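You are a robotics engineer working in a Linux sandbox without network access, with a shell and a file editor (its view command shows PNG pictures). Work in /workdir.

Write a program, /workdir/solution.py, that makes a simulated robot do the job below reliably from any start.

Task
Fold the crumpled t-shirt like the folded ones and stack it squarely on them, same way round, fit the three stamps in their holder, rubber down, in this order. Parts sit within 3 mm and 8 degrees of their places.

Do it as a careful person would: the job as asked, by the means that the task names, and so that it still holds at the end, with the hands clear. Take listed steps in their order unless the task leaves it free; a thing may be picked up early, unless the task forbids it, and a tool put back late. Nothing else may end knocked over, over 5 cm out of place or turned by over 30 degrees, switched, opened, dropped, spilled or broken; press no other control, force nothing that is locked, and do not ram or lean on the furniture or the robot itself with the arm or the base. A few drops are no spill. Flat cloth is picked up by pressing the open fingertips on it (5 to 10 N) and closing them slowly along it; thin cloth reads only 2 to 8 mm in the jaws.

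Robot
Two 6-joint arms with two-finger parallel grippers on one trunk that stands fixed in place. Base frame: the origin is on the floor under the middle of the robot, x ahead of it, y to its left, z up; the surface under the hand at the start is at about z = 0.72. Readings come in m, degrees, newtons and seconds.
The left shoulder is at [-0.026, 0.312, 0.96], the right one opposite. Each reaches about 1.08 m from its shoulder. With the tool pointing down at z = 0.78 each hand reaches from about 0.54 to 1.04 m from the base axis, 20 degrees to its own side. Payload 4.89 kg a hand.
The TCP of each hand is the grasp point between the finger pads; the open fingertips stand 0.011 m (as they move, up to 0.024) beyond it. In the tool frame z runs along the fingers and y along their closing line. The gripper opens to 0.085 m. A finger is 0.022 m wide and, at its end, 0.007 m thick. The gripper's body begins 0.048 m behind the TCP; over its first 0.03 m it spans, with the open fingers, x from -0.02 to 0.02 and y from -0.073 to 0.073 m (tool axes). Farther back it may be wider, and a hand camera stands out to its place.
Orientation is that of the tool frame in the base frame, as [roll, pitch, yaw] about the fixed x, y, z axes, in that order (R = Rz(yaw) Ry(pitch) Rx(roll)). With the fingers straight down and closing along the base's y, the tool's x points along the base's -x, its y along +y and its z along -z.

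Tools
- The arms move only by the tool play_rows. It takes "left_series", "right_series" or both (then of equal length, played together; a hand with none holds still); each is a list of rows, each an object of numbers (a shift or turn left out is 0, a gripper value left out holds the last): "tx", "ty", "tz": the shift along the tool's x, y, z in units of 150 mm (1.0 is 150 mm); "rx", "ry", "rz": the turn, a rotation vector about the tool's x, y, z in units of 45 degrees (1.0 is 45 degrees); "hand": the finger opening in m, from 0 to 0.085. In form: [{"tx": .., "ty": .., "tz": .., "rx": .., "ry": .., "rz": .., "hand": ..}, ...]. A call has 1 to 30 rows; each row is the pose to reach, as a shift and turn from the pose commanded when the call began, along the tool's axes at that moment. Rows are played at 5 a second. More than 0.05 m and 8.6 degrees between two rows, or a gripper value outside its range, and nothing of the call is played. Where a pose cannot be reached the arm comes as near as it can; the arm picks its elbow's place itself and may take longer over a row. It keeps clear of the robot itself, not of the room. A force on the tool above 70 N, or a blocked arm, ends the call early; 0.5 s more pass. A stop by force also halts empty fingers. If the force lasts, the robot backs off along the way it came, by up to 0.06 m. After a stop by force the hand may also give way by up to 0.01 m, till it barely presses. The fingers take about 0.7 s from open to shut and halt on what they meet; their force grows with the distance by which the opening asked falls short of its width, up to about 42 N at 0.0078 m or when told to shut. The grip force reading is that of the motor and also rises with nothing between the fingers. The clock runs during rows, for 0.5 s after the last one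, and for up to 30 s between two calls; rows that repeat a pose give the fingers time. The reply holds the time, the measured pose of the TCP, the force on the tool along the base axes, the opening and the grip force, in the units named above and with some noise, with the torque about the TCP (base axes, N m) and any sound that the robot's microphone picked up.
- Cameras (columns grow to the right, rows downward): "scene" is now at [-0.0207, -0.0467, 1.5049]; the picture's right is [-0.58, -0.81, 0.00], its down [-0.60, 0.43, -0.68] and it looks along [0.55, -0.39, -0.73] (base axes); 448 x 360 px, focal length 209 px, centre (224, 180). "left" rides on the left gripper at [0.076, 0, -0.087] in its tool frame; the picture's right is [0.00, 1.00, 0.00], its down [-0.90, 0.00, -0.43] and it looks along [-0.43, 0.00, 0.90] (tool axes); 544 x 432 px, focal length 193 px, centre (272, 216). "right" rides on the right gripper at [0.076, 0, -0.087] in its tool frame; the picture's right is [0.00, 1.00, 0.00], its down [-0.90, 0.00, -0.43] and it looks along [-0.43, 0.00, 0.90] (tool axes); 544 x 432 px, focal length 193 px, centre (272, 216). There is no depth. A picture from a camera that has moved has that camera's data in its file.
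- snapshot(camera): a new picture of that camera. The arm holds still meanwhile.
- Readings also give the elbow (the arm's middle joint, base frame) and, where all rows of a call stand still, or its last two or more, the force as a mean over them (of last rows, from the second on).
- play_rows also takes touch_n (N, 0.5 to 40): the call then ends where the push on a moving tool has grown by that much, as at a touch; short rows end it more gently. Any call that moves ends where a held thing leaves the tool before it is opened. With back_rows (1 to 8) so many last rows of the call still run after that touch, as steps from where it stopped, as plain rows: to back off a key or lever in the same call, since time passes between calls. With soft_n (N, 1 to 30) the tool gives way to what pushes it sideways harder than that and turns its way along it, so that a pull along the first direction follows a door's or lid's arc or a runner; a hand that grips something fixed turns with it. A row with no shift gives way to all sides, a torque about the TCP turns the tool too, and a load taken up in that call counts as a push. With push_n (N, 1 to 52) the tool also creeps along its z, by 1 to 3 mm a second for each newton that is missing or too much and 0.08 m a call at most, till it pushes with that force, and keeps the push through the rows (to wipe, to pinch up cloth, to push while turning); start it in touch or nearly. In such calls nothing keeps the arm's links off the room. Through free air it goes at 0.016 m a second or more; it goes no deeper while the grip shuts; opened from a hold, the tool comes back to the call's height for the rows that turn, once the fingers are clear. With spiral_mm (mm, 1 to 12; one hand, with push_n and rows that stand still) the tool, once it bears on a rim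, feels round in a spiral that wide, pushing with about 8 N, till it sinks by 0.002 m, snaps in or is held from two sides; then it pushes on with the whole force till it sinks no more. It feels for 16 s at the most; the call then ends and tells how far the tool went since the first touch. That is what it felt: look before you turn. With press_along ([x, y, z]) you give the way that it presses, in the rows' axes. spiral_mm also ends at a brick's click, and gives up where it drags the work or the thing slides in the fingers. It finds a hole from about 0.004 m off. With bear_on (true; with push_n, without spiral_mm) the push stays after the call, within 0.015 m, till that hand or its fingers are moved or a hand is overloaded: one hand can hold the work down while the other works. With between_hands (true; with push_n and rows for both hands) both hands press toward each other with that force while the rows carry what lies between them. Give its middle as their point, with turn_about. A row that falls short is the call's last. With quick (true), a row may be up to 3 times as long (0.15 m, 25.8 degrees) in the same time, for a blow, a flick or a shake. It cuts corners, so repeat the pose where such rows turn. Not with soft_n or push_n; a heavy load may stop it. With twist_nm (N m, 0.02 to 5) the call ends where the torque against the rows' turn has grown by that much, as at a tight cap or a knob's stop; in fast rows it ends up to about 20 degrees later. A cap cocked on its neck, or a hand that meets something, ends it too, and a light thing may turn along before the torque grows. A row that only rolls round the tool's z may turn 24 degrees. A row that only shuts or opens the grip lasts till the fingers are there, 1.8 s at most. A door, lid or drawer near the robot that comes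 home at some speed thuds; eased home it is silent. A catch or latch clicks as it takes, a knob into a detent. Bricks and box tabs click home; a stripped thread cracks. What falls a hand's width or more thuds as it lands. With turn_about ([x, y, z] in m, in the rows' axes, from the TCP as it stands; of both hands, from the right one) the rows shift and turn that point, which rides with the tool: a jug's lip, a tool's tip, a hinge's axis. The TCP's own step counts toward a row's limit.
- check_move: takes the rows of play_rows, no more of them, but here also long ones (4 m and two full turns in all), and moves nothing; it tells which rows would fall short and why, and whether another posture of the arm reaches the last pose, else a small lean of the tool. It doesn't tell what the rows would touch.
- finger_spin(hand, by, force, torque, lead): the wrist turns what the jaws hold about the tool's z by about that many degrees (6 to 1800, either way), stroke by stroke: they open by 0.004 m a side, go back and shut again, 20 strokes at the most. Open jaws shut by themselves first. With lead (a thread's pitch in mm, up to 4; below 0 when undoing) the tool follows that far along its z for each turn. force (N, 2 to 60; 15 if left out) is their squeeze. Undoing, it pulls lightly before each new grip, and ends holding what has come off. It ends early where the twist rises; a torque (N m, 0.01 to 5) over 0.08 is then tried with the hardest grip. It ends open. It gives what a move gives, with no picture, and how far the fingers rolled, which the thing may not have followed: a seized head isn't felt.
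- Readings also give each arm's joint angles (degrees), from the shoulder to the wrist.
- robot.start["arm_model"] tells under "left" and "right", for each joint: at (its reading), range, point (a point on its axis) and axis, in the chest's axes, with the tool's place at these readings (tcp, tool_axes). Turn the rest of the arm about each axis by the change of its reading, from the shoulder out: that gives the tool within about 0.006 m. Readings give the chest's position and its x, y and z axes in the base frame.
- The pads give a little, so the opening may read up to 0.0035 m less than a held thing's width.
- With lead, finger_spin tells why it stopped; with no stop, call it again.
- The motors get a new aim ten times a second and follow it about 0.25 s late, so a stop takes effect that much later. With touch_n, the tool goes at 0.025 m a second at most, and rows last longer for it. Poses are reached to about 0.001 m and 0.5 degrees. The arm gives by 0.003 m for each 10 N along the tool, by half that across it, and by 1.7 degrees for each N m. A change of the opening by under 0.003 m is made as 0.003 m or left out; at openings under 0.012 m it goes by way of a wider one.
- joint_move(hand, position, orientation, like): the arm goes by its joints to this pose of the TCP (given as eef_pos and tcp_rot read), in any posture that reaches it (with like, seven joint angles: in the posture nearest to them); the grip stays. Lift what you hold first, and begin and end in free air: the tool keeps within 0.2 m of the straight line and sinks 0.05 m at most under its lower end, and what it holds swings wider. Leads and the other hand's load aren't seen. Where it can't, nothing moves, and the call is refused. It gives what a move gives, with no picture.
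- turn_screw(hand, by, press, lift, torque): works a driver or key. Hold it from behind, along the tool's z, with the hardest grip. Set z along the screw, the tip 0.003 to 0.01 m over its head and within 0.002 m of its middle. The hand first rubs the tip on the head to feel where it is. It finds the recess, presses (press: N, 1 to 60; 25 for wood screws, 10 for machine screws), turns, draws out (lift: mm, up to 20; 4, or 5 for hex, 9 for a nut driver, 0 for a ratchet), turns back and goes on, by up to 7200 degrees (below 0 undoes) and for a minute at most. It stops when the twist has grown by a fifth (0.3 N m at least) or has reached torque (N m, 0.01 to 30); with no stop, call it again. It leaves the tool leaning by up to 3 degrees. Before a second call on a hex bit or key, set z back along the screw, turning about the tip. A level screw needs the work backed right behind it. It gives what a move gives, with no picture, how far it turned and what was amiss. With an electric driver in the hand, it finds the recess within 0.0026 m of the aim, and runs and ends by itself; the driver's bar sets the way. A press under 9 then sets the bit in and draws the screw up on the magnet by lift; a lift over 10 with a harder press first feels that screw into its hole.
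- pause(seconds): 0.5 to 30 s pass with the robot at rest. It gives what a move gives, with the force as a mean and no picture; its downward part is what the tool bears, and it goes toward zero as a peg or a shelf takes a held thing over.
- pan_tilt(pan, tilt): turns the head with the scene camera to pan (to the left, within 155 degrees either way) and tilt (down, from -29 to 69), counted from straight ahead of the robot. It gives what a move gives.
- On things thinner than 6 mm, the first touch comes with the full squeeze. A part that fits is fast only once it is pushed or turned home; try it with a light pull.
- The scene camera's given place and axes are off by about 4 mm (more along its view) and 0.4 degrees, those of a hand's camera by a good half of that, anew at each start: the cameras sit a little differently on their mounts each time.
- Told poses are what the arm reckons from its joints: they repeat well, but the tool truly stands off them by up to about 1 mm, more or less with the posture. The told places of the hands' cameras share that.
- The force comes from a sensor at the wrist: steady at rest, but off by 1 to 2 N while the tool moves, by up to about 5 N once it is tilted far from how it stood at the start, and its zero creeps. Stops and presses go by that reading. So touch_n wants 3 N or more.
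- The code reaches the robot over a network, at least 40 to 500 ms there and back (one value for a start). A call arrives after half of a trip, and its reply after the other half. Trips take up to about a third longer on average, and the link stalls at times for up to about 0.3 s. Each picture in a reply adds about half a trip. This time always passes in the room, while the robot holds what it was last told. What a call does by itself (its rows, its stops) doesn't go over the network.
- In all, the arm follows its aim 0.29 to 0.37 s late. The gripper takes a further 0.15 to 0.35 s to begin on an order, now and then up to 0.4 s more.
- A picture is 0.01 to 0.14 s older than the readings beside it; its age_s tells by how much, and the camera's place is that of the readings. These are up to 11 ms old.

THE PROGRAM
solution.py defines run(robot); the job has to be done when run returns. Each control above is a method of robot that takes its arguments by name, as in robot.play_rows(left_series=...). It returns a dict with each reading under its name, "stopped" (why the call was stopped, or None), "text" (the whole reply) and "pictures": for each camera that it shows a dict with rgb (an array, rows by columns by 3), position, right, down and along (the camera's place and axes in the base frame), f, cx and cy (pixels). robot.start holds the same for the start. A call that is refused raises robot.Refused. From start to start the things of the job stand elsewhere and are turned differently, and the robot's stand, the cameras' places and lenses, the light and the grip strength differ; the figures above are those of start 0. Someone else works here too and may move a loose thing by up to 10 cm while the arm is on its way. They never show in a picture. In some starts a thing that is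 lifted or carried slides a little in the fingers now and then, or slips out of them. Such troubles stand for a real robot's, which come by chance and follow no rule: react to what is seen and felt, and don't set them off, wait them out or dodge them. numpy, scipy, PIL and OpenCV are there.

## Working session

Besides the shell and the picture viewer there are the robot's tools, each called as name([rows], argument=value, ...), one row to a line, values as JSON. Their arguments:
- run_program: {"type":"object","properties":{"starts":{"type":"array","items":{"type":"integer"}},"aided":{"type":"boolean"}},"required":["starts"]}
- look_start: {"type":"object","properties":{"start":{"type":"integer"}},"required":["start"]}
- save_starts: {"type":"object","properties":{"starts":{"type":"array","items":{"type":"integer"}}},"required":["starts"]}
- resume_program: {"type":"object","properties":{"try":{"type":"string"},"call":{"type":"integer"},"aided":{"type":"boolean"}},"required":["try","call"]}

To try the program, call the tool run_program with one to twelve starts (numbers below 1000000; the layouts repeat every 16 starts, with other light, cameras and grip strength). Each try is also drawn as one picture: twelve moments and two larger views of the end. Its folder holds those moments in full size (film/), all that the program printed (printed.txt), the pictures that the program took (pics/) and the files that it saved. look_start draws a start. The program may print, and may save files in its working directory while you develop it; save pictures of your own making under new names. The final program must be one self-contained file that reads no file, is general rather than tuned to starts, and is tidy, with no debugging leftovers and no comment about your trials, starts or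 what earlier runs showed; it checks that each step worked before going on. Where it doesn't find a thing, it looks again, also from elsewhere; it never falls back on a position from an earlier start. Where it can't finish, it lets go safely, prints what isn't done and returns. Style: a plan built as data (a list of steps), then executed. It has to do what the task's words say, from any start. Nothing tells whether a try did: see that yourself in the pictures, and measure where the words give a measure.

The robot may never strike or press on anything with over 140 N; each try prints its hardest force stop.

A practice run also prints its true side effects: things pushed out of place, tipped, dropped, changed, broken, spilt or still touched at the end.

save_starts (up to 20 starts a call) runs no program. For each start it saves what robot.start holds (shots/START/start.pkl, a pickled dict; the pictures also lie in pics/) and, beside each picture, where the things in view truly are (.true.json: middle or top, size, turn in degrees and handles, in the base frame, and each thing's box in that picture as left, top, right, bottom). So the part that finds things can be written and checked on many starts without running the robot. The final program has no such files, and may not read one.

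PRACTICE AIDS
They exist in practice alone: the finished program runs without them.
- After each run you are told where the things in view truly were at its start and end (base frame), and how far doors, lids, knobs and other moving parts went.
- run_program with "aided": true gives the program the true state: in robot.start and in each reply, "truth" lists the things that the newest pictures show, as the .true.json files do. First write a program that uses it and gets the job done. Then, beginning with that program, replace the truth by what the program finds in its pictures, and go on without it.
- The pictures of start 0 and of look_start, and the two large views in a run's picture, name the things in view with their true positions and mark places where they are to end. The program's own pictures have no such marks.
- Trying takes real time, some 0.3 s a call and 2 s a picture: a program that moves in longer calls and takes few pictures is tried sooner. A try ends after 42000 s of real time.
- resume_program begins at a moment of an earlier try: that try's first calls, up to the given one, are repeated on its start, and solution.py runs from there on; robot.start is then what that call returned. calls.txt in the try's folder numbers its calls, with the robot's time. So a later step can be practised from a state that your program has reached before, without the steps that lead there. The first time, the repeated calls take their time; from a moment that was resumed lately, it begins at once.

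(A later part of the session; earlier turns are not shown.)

```bash
cd /workdir; cat src/g_find.py src/h_spread.py
```

```text
# ---------------------------------------------------------------- steps: looking round

def overviews(camera, pictures, balance):
    gap = OPEN if camera in HANDS else None
    return [View({**picture, "balance": balance}, ROOM_GRID, TABLE_Z, gap) for picture in pictures]


def survey(work):
    """Maps the tables from several places, and tells the pile from the crumpled shirt."""
    for x, y, z in itertools.islice(work.vantages, 4):
        work.travel({hand: pose((x, y * SIDE[hand]), z) for hand in HANDS}, dict.fromkeys(HANDS, OPEN))
        for hand in HANDS:
            work.overviews[hand].append(work.snapshot(hand))
        if not work.overviews["scene"]:
            work.call("pan_tilt", pan=0, tilt=55)
            work.overviews["scene"].append(work.snapshot("scene"))
    views = []
    for camera, pictures in work.overviews.items():
        work.balances[camera] = colour_balance(overviews(camera, pictures, 0))
        views += overviews(camera, pictures, work.balances[camera])
    work.room = room = Room(views)
    if len(room.shirts) < 2:
        raise Setback("the pile and the crumpled shirt are not both in view")
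    for pile in room.shirts[:4]:
        with contextlib.suppress(Setback):
            work.pile = find_pile(work, room.middle(pile))
            heap = next(piece for piece in room.shirts if piece is not pile)
            work.shirt_near = room.middle(heap)
            room.settle(pile, heap)
            work.flat_places = places_to_fold(room, work.pile)
            return
    raise Setback("none of the shirts in view is folded")


def find_pile(work, near):
    """The place of the pile's top shirt."""
    for height in (0.33, 0.42):
        cloth = Cloth(work.look(near, height, PILE_Z - 0.004, 0.26, 0.0015))
        fit, near = cloth.packet(), cloth.middle
        if cloth.whole:
            break
    if not fit or fit.share < 0.85 or not 0.031 < cloth.area < 0.045:
        raise Setback("the pile is not in view")
    return fit.place


def from_pile(work, points):
    """How far points lie outside the pile's edges."""
    return np.max(abs(unplaced(points, work.pile) - PACKET_MIDDLE) - vec(PACKET_LENGTH, PACKET_WIDTH) / 2, -1)


def find_shirt(work):
    """The shirt as it lies on the table now, or None if it shows nowhere beside the pile."""
    if work.cloth:
        return work.cloth
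    elsewhere = [vec(0.55, y) for y in (0.0, 0.5, -0.5, 0.95, -0.95)]
    for near in [work.shirt_near] + sorted(elsewhere, key=lambda spot: norm(spot - work.shirt_near)):
        with contextlib.suppress(Setback):
            for height, turn in ((0.53, 0), (0.53, 0), (0.6, 70)):
                view = work.look(near, height, TABLE_Z + 0.008, turn=turn)
                points = view.grid.points
                work.cloth = Cloth(view, (from_pile(work, points) < 0.035) | (work.room.clearance(points) < -0.12))
                work.shirt_near = near = work.cloth.middle
                if work.cloth.whole and norm(near - points.mean((0, 1))) < 0.15:
                    break
        if work.cloth:
            return work.cloth


def find_holder(work):
    """Measures the holder's place and tells which way round it stands."""
    room = work.room
    round_pile = placed(PACKET_MIDDLE + 0.25 * heading(np.arange(0, 360, 90)), work.pile)
    for near in [room.middle(piece) for piece in room.holders[:3]] + list(round_pile):
        with contextlib.suppress(Setback):
            rough = holder_in(work.look(near, 0.28, RIM_Z, 0.25), near)
            views = work.look_closely(rough[:2], RIM_Z, 0.14, 0.0007, rough[2])
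            work.holder = agreed_place([pockets_matched(view, holder_in(view, rough[:2])) for view in views], 360)
            return
    raise Setback("the holder is not in view")


def agreed_place(places, symmetry):
    first, second = places
    turn = wrap(second[2] - first[2], symmetry)
    if norm(second[:2] - first[:2]) > 0.014 or abs(turn) > 10:
        raise Setback("two views disagree")
    return vec(*(first[:2] + second[:2]) / 2, first[2] + turn / 2)


def find_stamp(work, stamp):
    """The stamp's place, and the close views of it."""
    offsets = [vec(-0.05, 0)] + [radius * heading(angle) for radius in (0.17, 0.33) for angle in range(210, -150, -60)]
    for spot in [*work.stamps_near.get(stamp.name, ()), *placed(offsets, (*work.holder[:2], work.pile[2]))]:
        with contextlib.suppress(Setback):
            overview = work.look(spot, 0.25, TABLE_Z + STAMP_HEIGHT, 0.33, 0.0012)
            seen = {each.name: marks for each in STAMPS if (marks := marks_in(overview, each))}
            work.stamps_near.update(seen)
            for mark in sorted(seen.get(stamp.name, ()), key=lambda mark: norm(mark - spot))[:2]:
                with contextlib.suppress(Setback):
                    views = list(work.look_closely(mark, TABLE_Z + STAMP_HEIGHT, 0.085, 0.0005))
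                    return agreed_place([stamp_in(view, stamp, mark) for view in views], stamp.symmetry), views
    raise Setback(f"the {stamp.name} stamp is not in view")


# ---------------------------------------------------------------- steps: spreading the shirt out

PINCH_DEPTH = 0.03
DROP, USUAL_SLACK = 0.31, 0.08
MIRRORS = np.array([(1, 1), (1, -1)])

Hold = namedtuple("Hold", "corner inwards length")
HEM_HOLD = Hold(vec(-SHIRT_LENGTH, 0.125), vec(1, 0), 0.41)
SLACK_HOLD = Hold(vec(-SHIRT_LENGTH, 0.1), vec(1, 0), 0.41)
SHOULDER_HOLD = Hold(vec(-0.041, 0.122), vec(-0.92, -0.39), 0.37)


def pinch_pose(edge, inwards, depth=PINCH_DEPTH, z=TABLE_Z):
    """Where the fingertips meet when they take an edge; they lean a little towards the cloth."""
    return pose(edge + depth * inwards, z + 0.002, bearing(inwards) - 90, 3 * inwards)


def lay_track(end, yaw, along, length, lean=30, rest=0.014, drag=0.04, z=TABLE_Z):
    """Lays hanging cloth of this length down by drawing it along; its leading face comes to lie below."""
    behind = vec(length + drag, length + drag - 0.02, (length + drag + 0.05) / 2, 0.07, 0)
    heights = vec(length + 0.04, length - 0.01, length / 2 + 0.02, 0.05, rest)
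    return pose(end - behind[:, None] * along, z + heights, yaw, np.outer(vec(0, 0, 0.35, 0.7, 1), -lean * along))


def lay_down(work, poses, first, sweep=0.0):
    """Follows a way that ends with a lay track, and lets go."""
    work.carry(*legs_of(poses, BRISK, first, -5))
    work.shirt_near = np.mean([p[::BETWEEN][[-4, -1], :2] for p in poses.values()], (0, 1))
    work.move(*legs_of(poses, 0.3, -5, -2), *legs_of(poses, GENTLE, -2))
    work.release(sweep=sweep)


def lifted_ends(starts):
    """Tracks from pinches at the two ends of a drawn-out shirt up, and apart till it is taut."""
    line = unit(starts[::-1, :2] - starts[:, :2])
    lifts = pose(starts[:, :2] + 0.015 * line, TABLE_Z + DROP + 0.08, bearing(line) - 90)
    return np.stack([starts, lifts, lifts - pose(USUAL_SLACK / 2 * line, 0)], 1)


def draw_out(work, cloth, starts, span=0.04):
    """Lifts the shirt by the first of these pinches that is in reach, and draws it out, the print's heart to the left."""
    length = 0.49
    places, clear = work.room.places(mirrored([(0.06, 0.04), (-length, 0.11)]), 1200)
    next_holds = [lifted_ends(np.array([pinch_pose(vec(0, 0), vec(-1, 0)), pinch_pose(vec(-length, y), vec(1, 0))]))
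                  for y in (0.07, -0.07)]
    fitness = soft_least(clear + 0.02, *(margins_of(work.room, tracks_at(hold, places)) for hold in next_holds))
    lay = lay_track(vec(0, 0), 90, vec(1, 0), length, lean=20, drag=0.0)
    lay[0, 2] += 0.05
    for start in starts:
        by_leaf = cloth.print and (start[:2] - cloth.print.middle) @ turned(cloth.print.collarwards, -90) > 0.1
        foot_distances = [norm(places[:, :2] - foot) + 9 * (norm(start[:2] - foot) > 1.0) for foot in ARM_FOOT.values()]
        upright = 0.2 * (1.15 - np.min(foot_distances, 0))
        merits = soft_least(fitness, upright, (-0.07 if by_leaf else 0.07) * heading(places[:, 2])[:, 1])
        good = np.argsort(-merits)[:150]
        first = [[start, pose(start[:2], lay[0, 2], start[3])]]
        way = best_way(work.room, chained(first, tracks_at([lay], places[good])), merits[good])
        if way.margin > ENOUGH:
            work.pinch(way, span)
            lay_down(work, way.poses, 0)
            return True
    return False


def by_tip(work, cloth):
    """Draws the shirt out by a cuff, or else by whatever stands out."""
    cuff, tips = cloth.find(CUFF), cloth.tips()[:6]
    if cuff.share > 0.92:
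        tips = np.vstack([cloth.nearest(cuff.at((-0.108, 0.236))), tips])
    return draw_out(work, cloth, [pinch_pose(tip, unit(cloth.inwards(tip) + unit(cloth.middle - tip)), 0.035)
                                  for tip in tips if work.room.clearance(tip) > -0.03])


def onward_margins(work, places, face_up):
    """The margins for taking a shirt, laid down broadside at these places, by its hem to where it is folded."""
    hem = tracks_at([[pinch_pose(vec(-0.33, y), vec(1, 0))] for y in (0.125, -0.125)], places)
    flat_place = work.flat_places[0][0]
    lay = tracks_at(flat_tracks(HEM_HOLD, face_up), flat_place)
    turn = abs(wrap(places[:, 2] + 180 * face_up - flat_place[2]))
    return soft_least(margins_of(work.room, chained(hem, lay[:, :, -1:])) + 0.01, 0.0006 * (90 - turn))


def broadside_way(work, cloth, ends):
    """The best way from pinches at the two ends up, apart and down; the first end is taken for the heart's."""
    first = lifted_ends(np.array([pinch_pose(end, unit(cloth.inwards(end) + unit(far - end)))
                                  for end, far in (ends, ends[::-1])]))
    half = norm(first[0, -1, :2] - first[1, -1, :2]) / 2
    places, clear = work.room.places(mirrored([(0.03, half + 0.01), (-0.17, 0.19), (-0.34, 0.14)]), 1500)
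    lays = [lay_track(vec(0, y), -90 - 90 * np.sign(y), vec(1, 0), DROP, 0, 0.012, 0.01) for y in (half, -half)]
    choices, merits = [], []
    for face_up in (True, False):
        fitness = soft_least(clear + 0.02, onward_margins(work, places, face_up))
        good = np.argsort(-fitness)[:120]
        choices.append(chained(first if face_up else first[::-1], tracks_at(lays, places[good])))
        merits.append(fitness[good])
    return best_way(work.room, np.vstack(choices), np.concatenate(merits))


def by_ends(work, cloth):
    """Pulls a drawn-out shirt taut between its ends, and lays it down broadside."""
    ends = cloth.ends()
    if norm(ends[0] - ends[1]) < 0.38 or cloth.area > 0.7 * SHIRT_AREA:
        return False
    ways = (broadside_way(work, cloth, pair) for pair in (ends, ends[::-1]))
    way = next((way for way in ways if way.margin > ENOUGH), None)
    if not way:
        return False
    work.pinch(way)
    work.carry(*legs_of(way.poses, BRISK, 0, 1))
    wider = pull_taut(work) - 0.015 - USUAL_SLACK
    outwards = {hand: unit(way.poses[hand][:, :2] - way.poses[other(hand)][:, :2]) for hand in HANDS}
    lay_down(work, {hand: p + pose(outwards[hand] * wider / 2, 0) for hand, p in way.poses.items()}, 2)
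    work.heart_end = min(way.poses.values(), key=lambda p: norm(p[0, :2] - ends[0]))[-1, :2]
    return True


def pull_taut(work):
    """Draws the hands apart till the cloth between them pulls, and tells how far that was."""
    here = {hand: work.pose(hand) for hand in HANDS}
    apart = {hand: p + pose(0.09 * unit(p[:2] - here[other(hand)][:2]), 0) for hand, p in here.items()}
    work.play(Leg(apart, 0.05), touch_n=3)
    return sum(norm(work.pose(hand)[:2] - p[:2]) for hand, p in here.items())


def flat_tracks(hold, face_up):
    """Tracks, in the shirt's own frame, that lay it on its face from a hold at two corners."""
    along = vec(-np.sign(hold.inwards[0]), 0)
    return [lay_track((corner + PINCH_DEPTH * inwards) * (1, -1 if face_up else 1),
                      bearing(inwards) - 90 + 180 * face_up, along, hold.length, 10, 0.011)
            for corner, inwards in zip(hold.corner * MIRRORS, hold.inwards * MIRRORS)]


def lay_flat(work, cloth, hold, corners, angle):
    """Lifts the shirt by two corners of one end, and lays it down where it can be folded."""
    if cloth.print or hold is not HEM_HOLD or work.heart_end is None:
        face_up = bool(cloth.print) and cloth.print.collarwards @ heading(angle) > 0
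    else:
        face_up = (work.heart_end - corners.mean(0)) @ heading(angle + 90) > 0
    onwards, firsts = np.sign(hold.inwards[0]) * heading(angle), []
    for corner, inwards in zip(corners, turned(hold.inwards * MIRRORS, angle)):
        start = pinch_pose(cloth.edge(corner, inwards, 0.015), inwards)
        firsts.append([start, pose(start[:2] + 0.08 * onwards, TABLE_Z + hold.length + 0.06, start[3])])
    places, fitness = work.flat_places
    way = best_way(work.room, chained(firsts, tracks_at(flat_tracks(hold, face_up), places)), fitness)
    if way.margin < BARELY:
        return False
    work.pinch(way)
    work.combed.clear()
    lay_down(work, way.poses, 0, 0.045 * face_up)
    return True


def by_edge(work, cloth, shape, hold):
    fit = cloth.find(shape)
    found = fit.share > 0.93 and cloth.area > 0.45 * SHIRT_AREA
    return found and lay_flat(work, cloth, hold, fit.at(hold.corner * MIRRORS), fit.place[2])


def by_hem(work, cloth):
    return by_edge(work, cloth, HEM, HEM_HOLD)


def by_shoulders(work, cloth):
    return by_edge(work, cloth, SHOULDERS, SHOULDER_HOLD)


def by_corner(work, cloth):
    """Takes a shirt that lies in a triangle by the slack edge at its narrow tip, which is the hem."""
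    edge = cloth.slack_edge()
    if not edge or cloth.area < 0.5 * SHIRT_AREA:
        return False
    tip, along = edge
    angle = bearing(along) + 90 * np.sign((cloth.middle - tip) @ turned(along, 90))
    corners = tip + 0.13 * along + turned(vec(0, SLACK_HOLD.corner[1]) * MIRRORS, angle)
    return lay_flat(work, cloth, SLACK_HOLD, corners, angle)


def off_pile(work):
    """Draws a shirt that lies on the pile back onto the table."""
    work.cloth = stack_seen(work)
    collar = pinch_pose(placed(vec(-0.012, 0), work.pile), -heading(work.pile[2]), 0.045, PILE_Z)
    if not draw_out(work, work.cloth, [collar], 0.06):
        raise Setback("the shirt is out of reach")


def back_of(cloth):
    """The fit of a shirt that lies spread out on its face, or None."""
    fit = not cloth.print and cloth.area > 0.8 * SHIRT_AREA and cloth.find(BODY)
    return fit if fit and fit.share > 0.95 else None


def rolled_sides(cloth, place):
    """The sides on which the shoulder is rolled under."""
    depths = cloth.grid.read(cloth.grid.depth(cloth.mask), placed(vec(-0.058, 0.155) * MIRRORS, place))
    return vec(1, -1)[depths < -0.018]


def by_sleeve(work, cloth):
    """Draws a sleeve out from under the body, where its cuff shows."""
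    fit = back_of(cloth)
    for side in rolled_sides(cloth, fit.place) if fit else ():
        outline = unplaced(cloth.outline, fit.place)
        out = np.where(abs(outline[:, 0] + 0.17) < 0.09, side * outline[:, 1], 0)
        start = pinch_pose(outline[out > out.max() - 0.004].mean(0), vec(0, -side), 0.018)
        track = [start, raised(start, 0.012), pose((-0.125, 0.215 * side), TABLE_Z + 0.012, start[3])]
        way = best_way(work.room, tracks_at([track], fit.place))
        if out.max() > 0.162 and way.margin > ENOUGH:
            work.pinch(way)
            work.move(*legs_of(way.poses, 0.1))
            work.release()
            return True
    return False


def doubled_sides(cloth, place):
    """The sides on which the sleeve lies doubled back on top: short, with a sharp corner at the shoulder."""
    x, y = unplaced(cloth.outline, place).T

    def reach(side, level_x):
        return (side * y * (abs(x - level_x) < 0.028)).max()

    return [side for side in (1, -1) if reach(side, -0.06) > reach(side, -0.176) + 0.015 and (side * y).max() < 0.205]


def by_combing(work, cloth):
    """Combs a sleeve that lies doubled back outwards with shut fingers."""
    fit = back_of(cloth)
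    for side in doubled_sides(cloth, fit.place) if fit else ():
        ends = np.array([(-0.08, 0.085), (-0.12, 0.25)]) * (1, side)
        outwards = unit(ends[1] - ends[0])
        way = best_way(work.room, tracks_at([pose(ends, TABLE_Z + 0.007, bearing(outwards) - 90, 15 * outwards)], fit.place))
        if way.margin > ENOUGH and side not in work.combed:
            (hand, poses), = way.poses.items()
            work.combed.add(side)
            work.travel({hand: raised(poses[0], 0.04)}, {hand: 0.0})
            work.cloth = None
            work.move(Leg({hand: poses[0]}, 0.1), *legs_of(way.poses, 0.15), Leg({hand: raised(poses[-1], 0.04)}, GENTLE))
            return True
    return False


def is_smooth(cloth, fit):
    creased = cloth.creased(fit.place, vec(-0.39, -0.1), vec(-0.06, 0.1))
    sleeves_out = not len(rolled_sides(cloth, fit.place)) and not doubled_sides(cloth, fit.place)
    return fit.bend() < 0.02 and creased < 0.065 and sleeves_out


HOLDS = (*[by_sleeve] * 2, *[by_combing] * 5, *[by_hem] * 3, by_shoulders, *[by_corner] * 2, by_ends, by_tip)
SMOOTHING = (by_sleeve, by_combing, by_hem)


def spread_shirt(work):
    """Takes the best hold that the shirt offers, again and again, till it lies flat on its face within reach."""
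    holds = list(HOLDS)
    for _ in range(20):
        cloth = find_shirt(work)
        if not cloth:
            off_pile(work)
            continue
        fit = back_of(cloth)
        foldable = fit and folding_margins(work.room, fit.place, unplaced(cloth.outline, fit.place)) > BARELY
        worthwhile = holds if not foldable else [] if is_smooth(cloth, fit) else [h for h in SMOOTHING if h in holds]
        hold = next((hold for hold in dict.fromkeys(worthwhile) if hold(work, cloth)), None)
        if hold is by_tip:
            holds = list(HOLDS)
        elif hold:
            holds.remove(hold)
        elif foldable:
            work.shirt_angle = fit.place[2]
            return
        else:
            raise Setback("the shirt offers no hold within reach")
    raise Setback("the shirt will not lie flat")
```

```bash
cd /workdir; cat src/j_stamps.py; cat dev/dbg.py dev/see.py dev/e17.py dev/res.py; ls runs | tail -20
```

```text
# ---------------------------------------------------------------- steps: fitting the stamps

TIP_HEIGHT = 0.016
FINGER_PLAY = 0.014


def room_for_grip(work, views, stamp, place, yaw, width):
    """The margin of the open fingers to what stands round the stamp, and of the gripper's body to the pile."""
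    grid = views[0].grid
    standing = sum(view.blue() | view.wooden() & ~view.orange() for view in views) == len(views)
    own = abs(unplaced(grid.points, place)) < np.ptp(stamp.shape[0], axis=0) / 2 + 0.004
    fingers = [(x, side * (width + FINGER_PLAY + y) / 2) for x in (-0.011, 0, 0.011) for y in (0, 0.022) for side in (1, -1)]
    free = -grid.read(grid.depth(grid.opened(standing & ~own.all(-1), 0.003)), placed(fingers, (*place[:2], yaw)), -1)
    body = placed([(x, y) for x in (-0.08, 0.02) for y in (-0.07, 0, 0.07)], (*place[:2], yaw))
    return 2 * min(free.min(), 0.02) - 0.01 * np.sum(from_pile(work, body) < 0.01)


def lowest_path(work, stamp, start, end):
    """A waypoint, and the height at which the stamp then passes the holder, the other stamps and the pile."""
    vias = (start + end) / 2 + Grid((-0.2, -0.2), (0.21, 0.21), 0.025).points.reshape(-1, 2)
    paths = np.vstack([np.linspace(start, vias, 12), np.linspace(vias, end, 12)])

    def too_near(distances, wanted):
        return distances.min(0) < min(wanted, distances[0, 0] - 0.002, distances[-1, 0] - 0.002)

    heights = np.full(len(vias), RIM_Z + 0.009)
    for name in {rest.name for rest in STAMPS} - {stamp.name}:
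        spots = work.stamps_near.get(name)
        heights[np.any([too_near(norm(paths - spot), 0.072) for spot in spots], 0) if spots else ...] = PILE_Z + 0.003
    heights[too_near(from_pile(work, paths), 0.06)] = PILE_Z + 0.07
    astray = too_near(work.room.tall_distance_at(paths), 0.15)
    best = np.argmin(heights + astray + 0.05 * (norm(vias - start) + norm(vias - end)))
    return vias[best], heights[best]


def stamp_way(work, stamp, place, views, spot, floor):
    """The best way from a grip on the stamp down to a spot on this floor, where it stands square with the holder."""
    on_holder = (abs(unplaced(place[:2], work.holder)) < HOLDER_SIZE / 2).all()
    via, height = lowest_path(work, stamp, place[:2], spot)
    path = [place[:2], place[:2], via, spot, spot, spot]
    tips = TIP_HEIGHT + vec(RIM_Z if on_holder else TABLE_Z, *[height + 0.005 * on_holder] * 3, floor + 0.0125, floor)
    tracks, merits = [], []
    for angle, width in stamp.widths.items():
        merit = room_for_grip(work, views, stamp, place, place[2] + angle, width)
        for turn in wrap(work.holder[2] - place[2] + np.arange(0, 360, stamp.symmetry)):
            yaws = place[2] + angle + turn * vec(0, 0, 0.5, 1, 1, 1)
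            tracks.append([pose(path, tips + fingertip(width) - fingertip(0), yaws)])
            merits.append(merit)
    way = best_way(work.room, tracks, vec(*merits), may_lean=False)
    if way.margin < ENOUGH - 0.02:
        raise Setback(f"the {stamp.name} stamp is out of reach")
    return way


def grip_stamp(work, stamp, place, way):
    (hand, poses), = way.poses.items()
    width = stamp.widths[min(stamp.widths, key=lambda angle: abs(wrap(poses[0, 3] - place[2] - angle, 180)))]
    work.travel({hand: raised(poses[0], 0.045)}, {hand: width + FINGER_PLAY})
    mark_near(work.view(hand, place[:2], TABLE_Z + STAMP_HEIGHT, 0.04, 0.001), stamp, place[:2], 0.009)
    work.move(Leg({hand: raised(poses[0], 0.022)}, 0.1))
    if cut_short(work.play(Leg({hand: poses[0]}, 0.03), touch_n=7)):
        raise Setback("a finger met something beside the stamp")
    work.way = way
    work.move(grip_leg([hand], width - 0.01))
    if abs(work.gap(hand) + 0.001 - width) > 0.004:
        raise Setback(f"the fingers do not hold the {stamp.name} stamp squarely")


def set_down(work, way):
    """Sets the stamp down, and feels round for the pocket if it comes to rest on a rim."""
    (hand, poses), = way.poses.items()
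    work.carry(*legs_of(way.poses, 0.1, 0, 1), *legs_of(way.poses, GENTLE, 1, 3), *legs_of(way.poses, 0.1, 3, 4))
    work.play(Leg({hand: raised(poses[-1], -0.006)}, 0.015), touch_n=5)
    if work.pose(hand)[2] > poses[-1, 2] + 0.003:
        work.play(Leg({hand: work.aim(hand)}), push_n=12, spiral_mm=7)
    if not work.holds(hand) or work.pose(hand)[2] > poses[-1, 2] + 0.004:
        raise Setback("the stamp does not go down into its place")
    work.release(FINGER_PLAY)


def pressed_home(work, stamp, hand):
    """Presses on the stamp in its pocket with shut fingers, and tells whether its top is as low as it should be."""
    seated = pose(placed(stamp.pocket, work.holder), POCKET_Z + STAMP_HEIGHT + fingertip(0), work.pose(hand)[3])
    work.move(Leg({hand: raised(seated, 0.04)}, GENTLE), grip_leg([hand], 0.0), Leg({hand: raised(seated, 0.012)}, 0.1))
    work.play(Leg({hand: raised(seated, -0.008)}, 0.015), touch_n=8)
    height = work.pose(hand)[2] - seated[2]
    work.move(Leg({hand: raised(seated, 0.05)}, GENTLE))
    return abs(height) < 0.0025


def move_stamp(work, stamp, spot, floor):
    """Takes the stamp to the spot, and tells which hand did."""
    place, views = find_stamp(work, stamp)
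    way = stamp_way(work, stamp, place, views, spot, floor)
    grip_stamp(work, stamp, place, way)
    set_down(work, way)
    work.room.note([place[:2]], [spot])
    work.stamps_near[stamp.name] = [spot]
    return next(iter(way.poses))


def fit_stamp(work, stamp):
    hand = move_stamp(work, stamp, placed(stamp.pocket, work.holder), POCKET_Z)
    if not pressed_home(work, stamp, hand):
        raise Setback(f"the {stamp.name} stamp does not sit in its pocket")


def make_room(work):
    """Where the table is tight for folding the shirt, sets aside the stamps that stand in the way."""
    room, grid = work.room, work.room.grid
    if work.flat_places[1][0] > 0.003:
        return
    find_holder(work)
    spots = [find_stamp(work, stamp)[0][:2] for stamp in STAMPS]
    room.note(taken=spots)
    places, _ = places_to_fold(room, work.pile)
    room.note(put=spots)
    needed = grid.depth(joined([grid.inside(placed(FOLDING_ROOM, place)) for place in places[:5]], grid))
    for stamp, spot in zip(STAMPS, spots):
        if grid.read(needed, spot) > -0.045:
            free = np.min([room.clear_depth - 0.06, room.tall_distance - 0.16, -needed - 0.1,
                           0.2 - abs(reach_to(grid.points) - 0.58)], 0)
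            merits = np.minimum(free, 0) - 0.02 * norm(grid.points - work.holder[:2])
            move_stamp(work, stamp, grid.points.reshape(-1, 2)[merits.argmax()], TABLE_Z)
    work.flat_places = places_to_fold(room, work.pile)

# ---- dev harness
import time, json, traceback, inspect
LOG=open('log.txt','w'); T0=time.time(); CAP=100
np.set_printoptions(precision=3,suppress=True,linewidth=200)
def log(*a,**k): print(*a,file=LOG,flush=True)
HEAPS={0:(.462,-.886),1:(.362,-.058),2:(.385,-.039),3:(.429,-.774),4:(.363,-.822),5:(.376,-.895),6:(.852,-.318),7:(.39,-.868),8:(.392,-.117),9:(.364,-.062),10:(.344,-.027),11:(.424,-.176),12:(.462,-.009),13:(.355,-.019),14:(.41,-.075),15:(.326,-.047)}
SKIP={'play_rows','f','call','snapshot','view','play','move','travel','run','run0','<module>','<listcomp>','<genexpr>','<lambda>','where','w'}
def where(n=2):
    f=inspect.currentframe().f_back; out=[]
    while f and len(out)<n and f.f_code.co_name not in('run0','run'):
        if f.f_code.co_name not in SKIP: out.append(f.f_code.co_name)
        f=f.f_back
    return '-'.join(out[::-1])
class Spy:
    def __init__(s,robot):
        s.r=robot; s.start=robot.start; s.Refused=robot.Refused; s.n=0; s.true={}; s.note(s.start); s.last=s.start
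    def note(s,r):
        for t in r.get('truth',[]):
            if t['name']=='folded blue t-shirt' and t['centre'][2]<.74: continue
            s.true[t['name']]=t
    def layout(s):
        c=s.true['blue t-shirt']['centre'][:2]; return min(HEAPS,key=lambda k:norm(vec(*HEAPS[k])-c))
    def __getattr__(s,name):
        def f(**k):
            t=time.time()
            if t-T0>CAP*60: raise RuntimeError('time cap')
            try: r=getattr(s.r,name)(**k)
            except s.Refused as e: log('REFUSED',name,e); raise
            s.n+=1; s.note(r)
            if 'left_eef_pos' in r: s.last=r
            if name=='check_move': return r
            if name=='snapshot':
                sh=s.true.get('blue t-shirt'); tag=where()
                log(s.n,'snap',k['camera'],tag,*([sh.get('lies_open'),sh.get('top_z')] if sh else []))
                p=dict(r['pictures'][k['camera']]); fn='s%03d_%s_%s'%(s.n,k['camera'],tag)
                cv2.imwrite(fn+'.png',p.pop('rgb')[:,:,::-1]); p={a:np.array(b).tolist() for a,b in p.items()}
                if sh and 'own_corners' in sh: p['own']=sh['own_corners']+[sh['neck']]
                p['gap']=s.last.get(k['camera']+'_finger_gap',0); p['joints']=[s.last[h+'_eef_pos']+s.last[h+'_tcp_rot'] for h in HANDS]; json.dump(s.true,open('true%03d.json'%s.n,'w'))
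                json.dump(p,open(fn+'.json','w')); return r
            log(s.n,where(1),*['%s=%s'%(a.replace('_series','')[:5],b if 'series' not in a else len(b)) for a,b in k.items() if a!='quick'],'real %.0f'%(time.time()-t),'t',r.get('t'),(r.get('stopped') or '').replace('stopped in row','STOP').replace('the force on the tool changed by as much as was asked','touch').split('; the commanded')[0][:110],
              *['%s %s F%s g%s/%s'%(h[0],r.get(h+'_eef_pos'),r.get(h+'_contact_force'),r.get(h+'_finger_gap'),r.get(h+'_grasp_force')) for h in HANDS if h+'_series' in k])
            extra=[l for l in r['text'].split('\n') if l and not l.startswith(('t:','left_','right_','chest','head','left joints','right joints','stopped in'))]
            if extra: log('     ',extra)
            return r
        return f
Worker_check=Worker.check_cloth_unmoved
def traced(fn,show):
    def w(*a,**k):
        t=time.process_time(); r=fn(*a,**k); log('  #',where(1),fn.__name__,show(r,*a),'cpu %.1f'%(time.process_time()-t)); return r
    return w
def why(room,poses):
    P={**PARKED,**poses}; T={'apart':arms_apart(P['left'],P['right'])}
    for h,p in poses.items():
        st=posture(h,p).stretch; m=arm_margin(room,h,p)
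        T.update({h[0]+'far':STRETCH_LIMIT+.01-st,h[0]+'near':st-STRETCH_LEAST,h[0]+'roll':.002*(ROLL_LIMIT-abs(roll(h,p))),h[0]+'self':clear_of_itself(arm_links(h,p)),h[0]+'tall':np.where(m<arm_margin(None,h,p),m,1.)})
    return ','.join('%s@%.1f:%.0f'%(k,T[k].argmin()/BETWEEN,T[k].min()*1000) for k in sorted(T,key=lambda k:T[k].min())[:2])
best_way=traced(best_way,lambda r,room,*a:'%.3f %s %s'%(r.margin,why(room,r.poses),{h:(p[0,:4].round(2).tolist(),p[-1].round(2).tolist()) for h,p in r.poses.items()}))
Cloth.find=traced(Cloth.find,lambda r,c,sh,*a:'%s %.2f %s area %.2f print %s'%([k for k,v in globals().items() if v is sh],r.share,r.place,c.area/SHIRT_AREA,bool(c.print)))
Cloth.packet=traced(Cloth.packet,lambda r,c:r and '%.2f %s area %.4f'%(r.share,r.place,c.area))
agreed_place=traced(agreed_place,lambda r,p,s:'%s from %s'%(r.round(4).tolist(),np.round(p,4).tolist()))
places_to_fold=traced(places_to_fold,lambda r,*a:'%s %s'%(r[0][0],r[1][[0,-1]]))
folding_margins=traced(folding_margins,lambda r,*a:'%.3f'%r.max())
lowest_path=traced(lowest_path,lambda r,w,s,a,b:'%s %s %s %.3f %s'%(a,r[0],b,r[1],w.stamps_near))
run0=run; print0=print
def print(*a,**k):
    if 'file' not in k: log('PRINT',*a)
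    print0(*a,**k)
def setup(spy): pass
def run(robot):
    global SPY
    SPY=Spy(robot)
    try: setup(SPY); run0(SPY)
    except Exception: log(traceback.format_exc()); print0('CRASH')

def seen(work,tag,target,z1):
    c=Cloth(work.look(placed(PACKET_MIDDLE,target),0.3,z1+.02,0.19,0.0015)); sh=SPY.true['blue t-shirt']; f=c.packet() or Fit(c,DOUBLED,target)
    o=unplaced(c.outline,target); log('SEEN',SPY.n,tag,target.round(4).tolist(),z1,'x %.3f %.3f y %.3f %.3f'%(o[:,0].min(),o[:,0].max(),o[:,1].min(),o[:,1].max()),'thick %.0f'%((sh['top_z']-z1)*1000),'share %.2f'%(f.share if f else 0))
    log('   corners',unplaced(np.array(sh['corners'])[:,:2],target).round(3).tolist(),'neck',unplaced(sh['neck'][:2],target),round(sh['neck'][2]-z1,3),'print',c.print and (unplaced(c.print.middle,target),round(wrap(bearing(c.print.collarwards)-target[2]))))
    return c,f
def peek(work):
    ch=[]
    for hand,side,lean in itertools.product(HANDS,(1,-1),(55,45)):
        p=tracks_at([[pose((-.11,-.14*side),.875,90*side,(0,lean*side))]],work.pile)[0,0,0]; p[3]-=360*np.round(roll(hand,p)/360)
        ch.append((min(both_margin(work.room,{hand:p}),.03)+.00001*lean,hand,p))
    m,hand,p=max(ch,key=lambda c:c[0])
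    if m>0: work.travel({hand:p},{hand:OPEN}); work.snapshot(hand)
def restore(s):
    import pickle
    st=pickle.load(open(f'/workdir/tmp/state{s}.pkl','rb')); room=object.__new__(globals().get('Room0',Room)); room.__dict__=st['room']|{'grid':ROOM_GRID}
    return room,st
def resumed(robot,S):
    work=Worker(robot); work.room,st=restore(S); work.balances=st['balances']; work.pile=st['pile']; home=st['home']
    work.shirt_angle=home[2]; work.shirt_near=placed(vec(-.2,0),home); return work

CAP=60
def run0(robot):
    work=resumed(robot,65); fold_across(work); place=packet_on_table(work).place; seen(work,'folded',place,TABLE_Z)
    turn_onto_pile(work,place); seen(work,'laid',work.pile,PILE_Z); peek(work)
    pat_down(work); seen(work,'pats',work.pile,PILE_Z); peek(work)
# res.py run...: top view + peeks of resume experiments
exec(open('/workdir/dev/lib.py').read())
import re
class G2:
    def __init__(s,pl,h,c): g=Grid((-.107-h,-h),(-.107+h,h),c); s.own=g; s.points=placed(g.points,pl); s.cell=c
ims=[]; N=int(os.environ.get('N',4))
for run in sys.argv[1:]:
    d=glob.glob(f'/workdir/runs/{int(run):03d}_*')[0]; row=[]
    S={int(l.split()[1]):l for l in open(d+'/log.txt').read().split('\n') if l.startswith('SEEN')}
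    for f in sorted(glob.glob(d+'/s*_seen*png')+glob.glob(d+'/s*peek*png')):
        p=load(f); n=int(os.path.basename(f)[1:4])
        if 'peek' in f:
            if os.environ.get('OB')=='0': continue
            u,v=project(p,p['own'][:,:2].mean(0),p['own'][:,2].mean()+.03); w=110 if 'scene' in f else 330; im=cv2.resize(cv2.getRectSubPix(p['rgb'],(w,w),(float(u),float(v))),(320,320),interpolation=cv2.INTER_CUBIC); t=''
        elif n in S:
            l=S[n]; pl=vec(*eval(re.search(r'\[.*\]',l)[0])); z=float(l.split(']')[1].split()[0]); t=l.split()[2]+' '+l.split('thick')[1].replace('share ','')
            g=G2(pl,.16,.001); im=up(View(p,g,z+.02).rgb); dots(im,g.own,rectangle(.229,.189)[0][::3]+(-.109,0),(255,0,0),1,0)
            for q,col in zip(p.get('own',[]),((255,0,0),(255,128,0),(0,255,0),(0,255,255),(255,0,255))): dots(im,g.own,unplaced(q[:2],pl),col,1,2)
        else: continue
        row.append(label(np.ascontiguousarray(im[:320,:320]),'%s:%s %s'%(run,n,t)))
    while len(row)%N and not os.environ.get('PACK'): row.append(row[0]*0)
    ims+=row
save(ims,N)
020_start48
020_start50
020_start53
020_start54
020_start57
020_start62
021_start38
021_start46
021_start51
021_start55
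021_start56
021_start63
022_start64
022_start65
022_start67
022_start70
022_start73
022_start78
023_start65
024_start65
```

```bash
cd /workdir; grep -h -A1 SEEN runs/023*/log.txt runs/024*/log.txt | cut -c1-260; N=4 PACK=1 python dev/res.py 23 24 && echo ok
```

```text
SEEN 12 laid [0.4435, 0.605, 1.0831] 0.762 x -0.219 0.002 y -0.095 0.101 thick 39 share 0.97
   corners [[-0.002, 0.085], [-0.212, 0.094], [-0.209, -0.084], [-0.004, -0.091], [0.008, -0.002]] print (array([-0.109, -0.003]), np.float64(-5.291857665481416))
--
SEEN 12 folded [0.2618, 0.125, -166.2739] 0.72 x -0.213 0.006 y -0.105 0.096 thick 38 share 0.99
   corners [[-0.191, -0.103], [0.005, -0.067], [0.001, 0.093], [-0.21, 0.083]] neck [-0.015  0.006] 0.002 print None
--
SEEN 24 laid [0.4435, 0.6041, 0.7045] 0.762 x -0.217 -0.004 y -0.107 0.109 thick 43 share 0.92
   corners [[-0.209, 0.102], [-0.21, -0.079], [-0.045, -0.104], [-0.015, 0.077]] neck [-0.02  -0.019] 0.001 print (array([-0.13 , -0.001]), -12)
--
SEEN 35 pats [0.4435, 0.6041, 0.7045] 0.762 x -0.222 -0.002 y -0.107 0.108 thick 42 share 0.92
   corners [[-0.21, 0.102], [-0.213, -0.079], [-0.045, -0.104], [-0.019, 0.082]] neck [-0.017 -0.02 ] 0.001 print (array([-0.131, -0.003]), -13)
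ok
```

View /workdir/tmp/a.png

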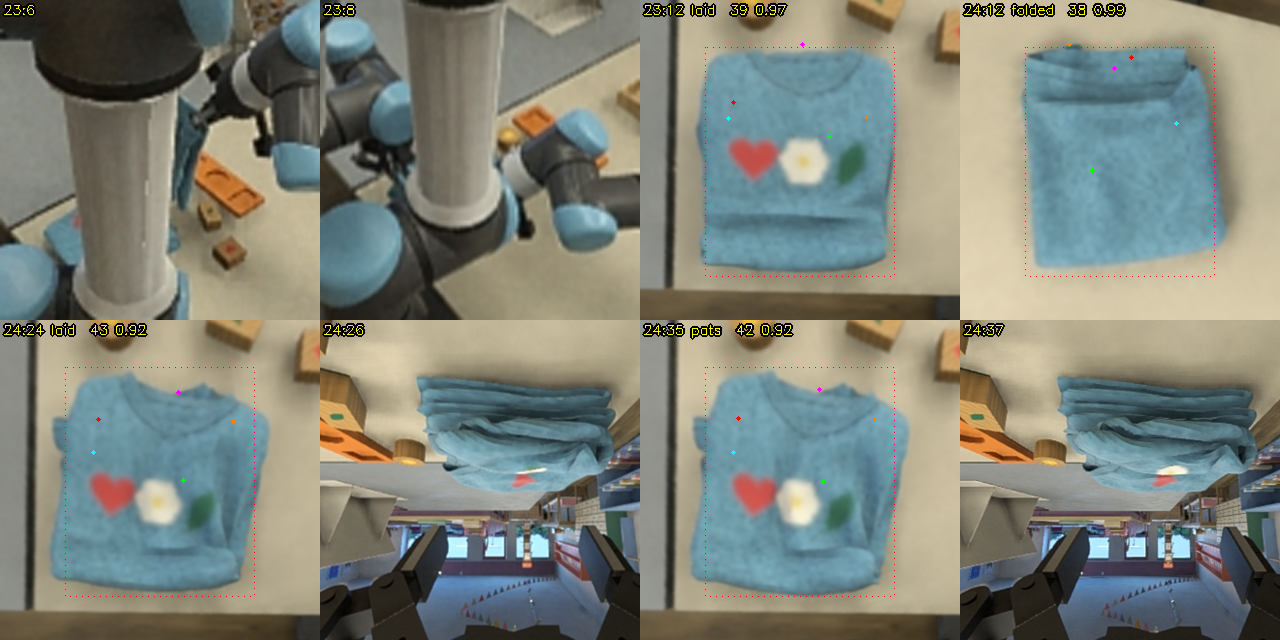

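```bash
cd /workdir; cut -c1-330 runs/024*/log.txt | head -50; ls runs/024*/ runs/024*/film; cat dev/two.py dev/e16.py
```

```text
1 look left=2 right=2 real 7 t 185.1  l [0.4676, 0.1857, 1.2583] F[-0.3, -0.4, -0.1] g0.0852/0.1 r [0.0213, -0.7688, 1.201] F[0.3, 0.7, -0.4] g0.0305/0.1
2 snap left find_shirt-look 0.53 0.762
  # packet_on_table find ['DOUBLED'] 0.75 [   0.489    0.189 -160.431] area 0.54 print False cpu 0.2
  # shirt_as find ['STRIP'] 1.00 [   0.272    0.114 -160.816] area 0.54 print False cpu 0.4
  # first_with_room best_way 0.018 lself@4.0:18,lnear@3.0:25 {'right': ([0.67, 0.18, 0.75, 109.18], [0.31, 0.05, 0.76, 110.01, 12.16, 10.7]), 'left': ([0.62, 0.31, 0.75, -70.82], [0.27, 0.19, 0.76, -71.69, 6.14, 10.3])} cpu 0.1
3 pinch left=20 right=20 real 16 t 190.8  l [0.6411, 0.3131, 0.7953] F[-1.0, -0.7, -0.1] g0.0504/0.1 r [0.6924, 0.1861, 0.797] F[0.2, 0.0, -0.1] g0.0504/0.0
4 pinch left=4 right=4 real 16 t 192.4  l [0.642, 0.3153, 0.7457] F[-0.6, -1.1, 0.6] g0.0504/0.3 r [0.6887, 0.1883, 0.7461] F[-0.1, 0.1, 0.1] g0.0504/0.6
5 snap right pinch-check_cloth_unmoved 0.53 0.762
6 pinch left=8 right=8 push_=6 real 84 t 196.2  l [0.6183, 0.3073, 0.7472] F[-1.1, -0.9, 7.0] g0.0041/35.1 r [0.6657, 0.1804, 0.7476] F[0.5, 0.4, 6.3] g0.0048/21.7
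7 fold_over left=14 right=14 real 90 t 199.7  l [0.2707, 0.1859, 0.7642] F[0.3, -1.9, 0.9] g0.0041/34.9 r [0.312, 0.0492, 0.7642] F[0.7, 3.2, -0.2] g0.0043/21.7
8 release left=6 right=6 real 61 t 202.5  l [0.2511, 0.1715, 0.8536] F[-0.5, 0.2, 0.2] g0.03/0.1 r [0.2879, 0.0368, 0.8528] F[1.2, 2.0, -0.4] g0.0305/0.1
9 look left=16 right=16 real 10 t 206.8  l [0.3745, 0.1479, 1.2563] F[-0.6, -0.6, 0.0] g0.0852/0.1 r [0.0193, -0.7692, 1.2017] F[0.7, 0.2, -0.5] g0.0305/0.0
10 snap left find_shirt-look 0.28 0.758
  # packet_on_table find ['DOUBLED'] 0.99 [   0.262    0.125 -166.274] area 0.28 print False cpu 0.2
  # packet_on_table find ['DOUBLED'] 0.99 [   0.262    0.125 -166.274] area 0.28 print False cpu 0.3
11 look left=4 right=4 real 6 t 209.6  l [0.3656, 0.1517, 1.0405] F[-0.2, -0.9, 0.9] g0.0852/0.1 r [0.0205, -0.7703, 1.2004] F[0.8, 0.5, -0.4] g0.0305/0.1
12 snap left seen-look 0.28 0.758
  # seen packet None cpu 0.0
SEEN 12 folded [0.2618, 0.125, -166.2739] 0.72 x -0.213 0.006 y -0.105 0.096 thick 38 share 0.99
   corners [[-0.191, -0.103], [0.005, -0.067], [0.001, 0.093], [-0.21, 0.083]] neck [-0.015  0.006] 0.002 print None
13 look left=6 right=6 real 5 t 212.0  l [0.3339, 0.6028, 1.0887] F[-0.4, -0.6, 0.6] g0.0852/0.1 r [0.02, -0.7701, 1.1998] F[-0.1, 0.7, -0.3] g0.0305/0.1
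14 snap left find_pile-look 0.28 0.758
  # find_pile packet 1.00 [0.444 0.604 0.705] area 0.0352 cpu 0.0
15 pinch left=18 right=18 real 23 t 222.3  l [0.4345, 0.2463, 0.794] F[-0.4, -0.7, 0.6] g0.0504/0.1 r [0.4848, 0.0996, 0.7943] F[0.2, 0.3, -0.2] g0.0504/0.0
16 pinch left=4 right=4 real 20 t 223.8  l [0.4357, 0.2455, 0.7472] F[-0.1, -0.1, 6.2] g0.0509/0.8 r [0.4851, 0.1005, 0.7468] F[0.1, 0.5, 4.7] g0.0509/0.9
17 snap right pinch-check_cloth_unmoved 0.28 0.757
18 pinch left=8 right=8 push_=6 real 71 t 226.3  l [0.4125, 0.2403, 0.7517] F[1.3, -1.3, 6.5] g0.0053/34.9 r [0.4623, 0.095, 0.7505] F[2.3, 1.8, 6.4] g0.0055/35.0
19 carry left=16 right=16 real 133 t 231.1  l [0.45, 0.6782, 1.0012] F[-0.9, -2.5, 0.0] g0.0053/34.9 r [0.4459, 0.5157, 0.9933] F[2.7, 5.4, -0.5] g0.0053/34.8
20 carry left=11 right=11 real 90 t 234.2  l [0.2488, 0.6774, 0.8092] F[0.1, -1.9, 1.0] g0.0053/34.7 r [0.2682, 0.5167, 0.8005] F[2.3, 3.5, -1.5] g0.0053/35.2
21 release left=7 right=7 real 55 t 238.0  l [0.2411, 0.6729, 0.8958] F[-0.3, -1.5, 0.0] g0.0307/0.0 r [0.2778, 0.5012, 0.8783] F[1.3, 1.3, -1.7] g0.0312/0.0
22 thread_to left=5 right=5 real 4 t 240.2  l [0.4482, 0.6781, 1.0016] F[-0.7, -0.8, -0.1] g0.0312/0.0 r [0.4476, 0.5152, 0.9964] F[2.6, 4.2, -0.6] g0.0312/0.0
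23 look left=21 right=21 real 11 t 245.2  l [0.3353, 0.6031, 1.0816] F[0.0, -0.4, 0.5] g0.0852/0.2 r [0.0227, -0.7712, 1.1976] F[0.4, 0.3, -0.4] g0.0312/0.2
24 snap left seen-look 0.28 0.805
  # seen packet 0.92 [ 0.44   0.586 -9.06 ] area 0.0379 cpu 0.0
SEEN 24 laid [0.4435, 0.6041, 0.7045] 0.762 x -0.217 -0.004 y -0.107 0.109 thick 43 share 0.92
   corners [[-0.209, 0.102], [-0.21, -0.079], [-0.045, -0.104], [-0.015, 0.077]] neck [-0.02  -0.019] 0.001 print (array([-0.13 , -0.001]), -12)
25 peek left=15 right=15 real 12 t 250.3  l [0.3352, 0.4622, 0.8754] F[-0.5, 0.0, 1.0] g0.0852/0.0 r [0.0198, -0.77, 1.2004] F[-0.1, 0.2, -0.2] g0.0312/0.0
26 snap left peek 0.28 0.805
  # pat_down best_way 0.021 lnear@3.0:21,lself@3.0:72 {'left': ([0.37, 0.6, 0.85, 0.7], [0.37, 0.6, 0.85, 0.7, 0.0, 0.0])} cpu 0.1
27 pat_down left=10 right=10 real 8 t 254.2  l [0.373, 0.6032, 0.8482] F[-0.4, -0.7, 1.0] g0.0852/0.1 r [0.0196, -0.7701, 1.2003] F[0.1, -0.2, -0.8] g0.0312/0.1
28 pat_down left=10 real 25 t 256.9  l [0.2639, 0.6022, 0.8572] F[-0.5, -1.0, 0.3] g0.0295/0.1
29 pat_down left=8 real 19 t 259.2  l [0.3186, 0.6023, 0.8575] F[0.0, -0.8, 0.6] g0.0295/0.0
30 pat_down left=8 real 21 t 261.6  l [0.373, 0.6037, 0.8574] F[0.0, -0.6, 0.3] g0.0295/0.0
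31 pat_down left=10 real 24 t 264.3  l [0.2642, 0.6023, 0.8472] F[-0.3, -0.4, 0.3] g0.0804/0.0
32 pat_down left=8 real 23 t 266.6  l [0.3181, 0.6022, 0.8472] F[0.0, -0.5, 0.2] g0.0804/0.1
33 pat_down left=8 real 25 t 268.9  l [0.374, 0.6036, 0.8464] F[-0.2, -1.1, -0.2] g0.0804/0.0
34 look left=4 right=4 real 5 t 270.6  l [0.337, 0.6021, 1.0822] F[-0.4, -0.8, 0.3] g0.0852/0.1 r [0.0202, -0.7698, 1.1997] F[0.2, 0.5, -0.3] g0.0312/0.2
35 snap left seen-look 0.28 0.804
  # seen packet 0.92 [ 0.439  0.586 -9.451] area 0.0385 cpu 0.0
SEEN 35 pats [0.4435, 0.6041, 0.7045] 0.762 x -0.222 -0.002 y -0.107 0.108 thick 42 share 0.92
runs/024_start65/:
calls.txt
film
film.png
log.txt
pics
printed.txt
s002_left_find_shirt-look.json
s002_left_find_shirt-look.png
s005_right_pinch-check_cloth_unmoved.json
s005_right_pinch-check_cloth_unmoved.png
s010_left_find_shirt-look.json
s010_left_find_shirt-look.png
s012_left_seen-look.json
s012_left_seen-look.png
s014_left_find_pile-look.json
s014_left_find_pile-look.png
s017_right_pinch-check_cloth_unmoved.json
s017_right_pinch-check_cloth_unmoved.png
s024_left_seen-look.json
s024_left_seen-look.png
s026_left_peek.json
s026_left_peek.png
s035_left_seen-look.json
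s035_left_seen-look.png
s037_left_peek.json
s037_left_peek.png
solution.py
true002.json
true005.json
true010.json
true012.json
true014.json
true017.json
true024.json
true026.json
true035.json
true037.json

runs/024_start65/film:
00_0s.png
01_12s.png
02_62s.png
03_92s.png
04_106s.png
05_118s.png
06_136s.png
07_154s.png
08_178s.png
09_222s.png
10_250s.png
11_275s.png

def two_tracks(outline,places,z,goal,goal_z,end=-1,off=.075,depth=.03,length=.19,endx=-.19,lean=20,rest=.022,drag=.02):
    firsts,lays=[],[]
    for y in (off,-off):
        start=pinch_pose(end_edge(outline,y,end),vec(-end,0),depth,z)
        firsts.append([start,pose(start[:2]-(.1*end,0),PILE_Z+length+.04,start[3])])
        lays.append(lay_track(vec(endx,-y),start[3]+180,vec(end,0),length,lean,rest,drag,goal_z))
    return chained(tracks_at(firsts,places),tracks_at(lays,goal))
def restore(s):
    import pickle
    st=pickle.load(open(f'/workdir/tmp/state{s}.pkl','rb')); room=object.__new__(globals().get('Room0',Room)); room.__dict__=st['room']|{'grid':ROOM_GRID}
    return room,st

CAP=60; S=65; KW=dict(); SPAN=.05; SWEEP=.04; PATS=False
def seen(work,tag,target,z1):
    c=Cloth(work.look(placed(PACKET_MIDDLE,target),0.3,z1+.02,0.19,0.0015)); sh=SPY.true['blue t-shirt']; f=c.packet() or Fit(c,PACKET,target)
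    o=unplaced(c.outline,target); log('SEEN',SPY.n,tag,target.round(4).tolist(),z1,'x %.3f %.3f y %.3f %.3f'%(o[:,0].min(),o[:,0].max(),o[:,1].min(),o[:,1].max()),'thick %.0f'%((sh['top_z']-z1)*1000),'share %.2f'%(f.share if f else 0))
    log('   corners',unplaced(np.array(sh['corners']+[sh['neck']])[:,:2],target).round(3).tolist(),'print',c.print and (unplaced(c.print.middle,target),wrap(bearing(c.print.collarwards)-target[2])))
    return c,f
def peek(work): work.snapshot('scene')
def run0(robot):
    import glob
    work=Worker(robot); work.room,st=restore(S); work.balances=st['balances']; work.pile=st['pile']; home=st['home']
    f=sorted(glob.glob(f'/workdir/runs/022_start{S}/s*seen*png'))[0]; p={k:np.array(v) if isinstance(v,list) else v for k,v in json.load(open(f[:-4]+'.json')).items()}; p['rgb']=cv2.imread(f)[:,:,::-1].copy()
    m=placed(PACKET_MIDDLE,home); work.cloth=cloth=Cloth(View(p,Grid(m-.19,m+.19,.0015),TABLE_Z+.015,.085)); work.check_cloth_unmoved=lambda h:None
    work.call('pan_tilt',pan=52,tilt=50)
    way=tight_way(work.room,two_tracks(unplaced(cloth.outline,home),home,TABLE_Z,work.pile,PILE_Z,**KW)); log('WAY',way.margin,KW,{h:p[::4].round(3).tolist() for h,p in way.poses.items()})
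    work.pinch(way,SPAN)
    work.carry(*legs_of(way.poses,GENTLE,0,1),*legs_of(way.poses,.3,1,2)); peek(work)
    work.carry(*legs_of(way.poses,.15,2)); peek(work)
    work.release(sweep=SWEEP); work.thread_to({h:p[2*BETWEEN] for h,p in way.poses.items()}); seen(work,'laid',work.pile,PILE_Z)
    if PATS: pat_down(work); seen(work,'pats',work.pile,PILE_Z)
```

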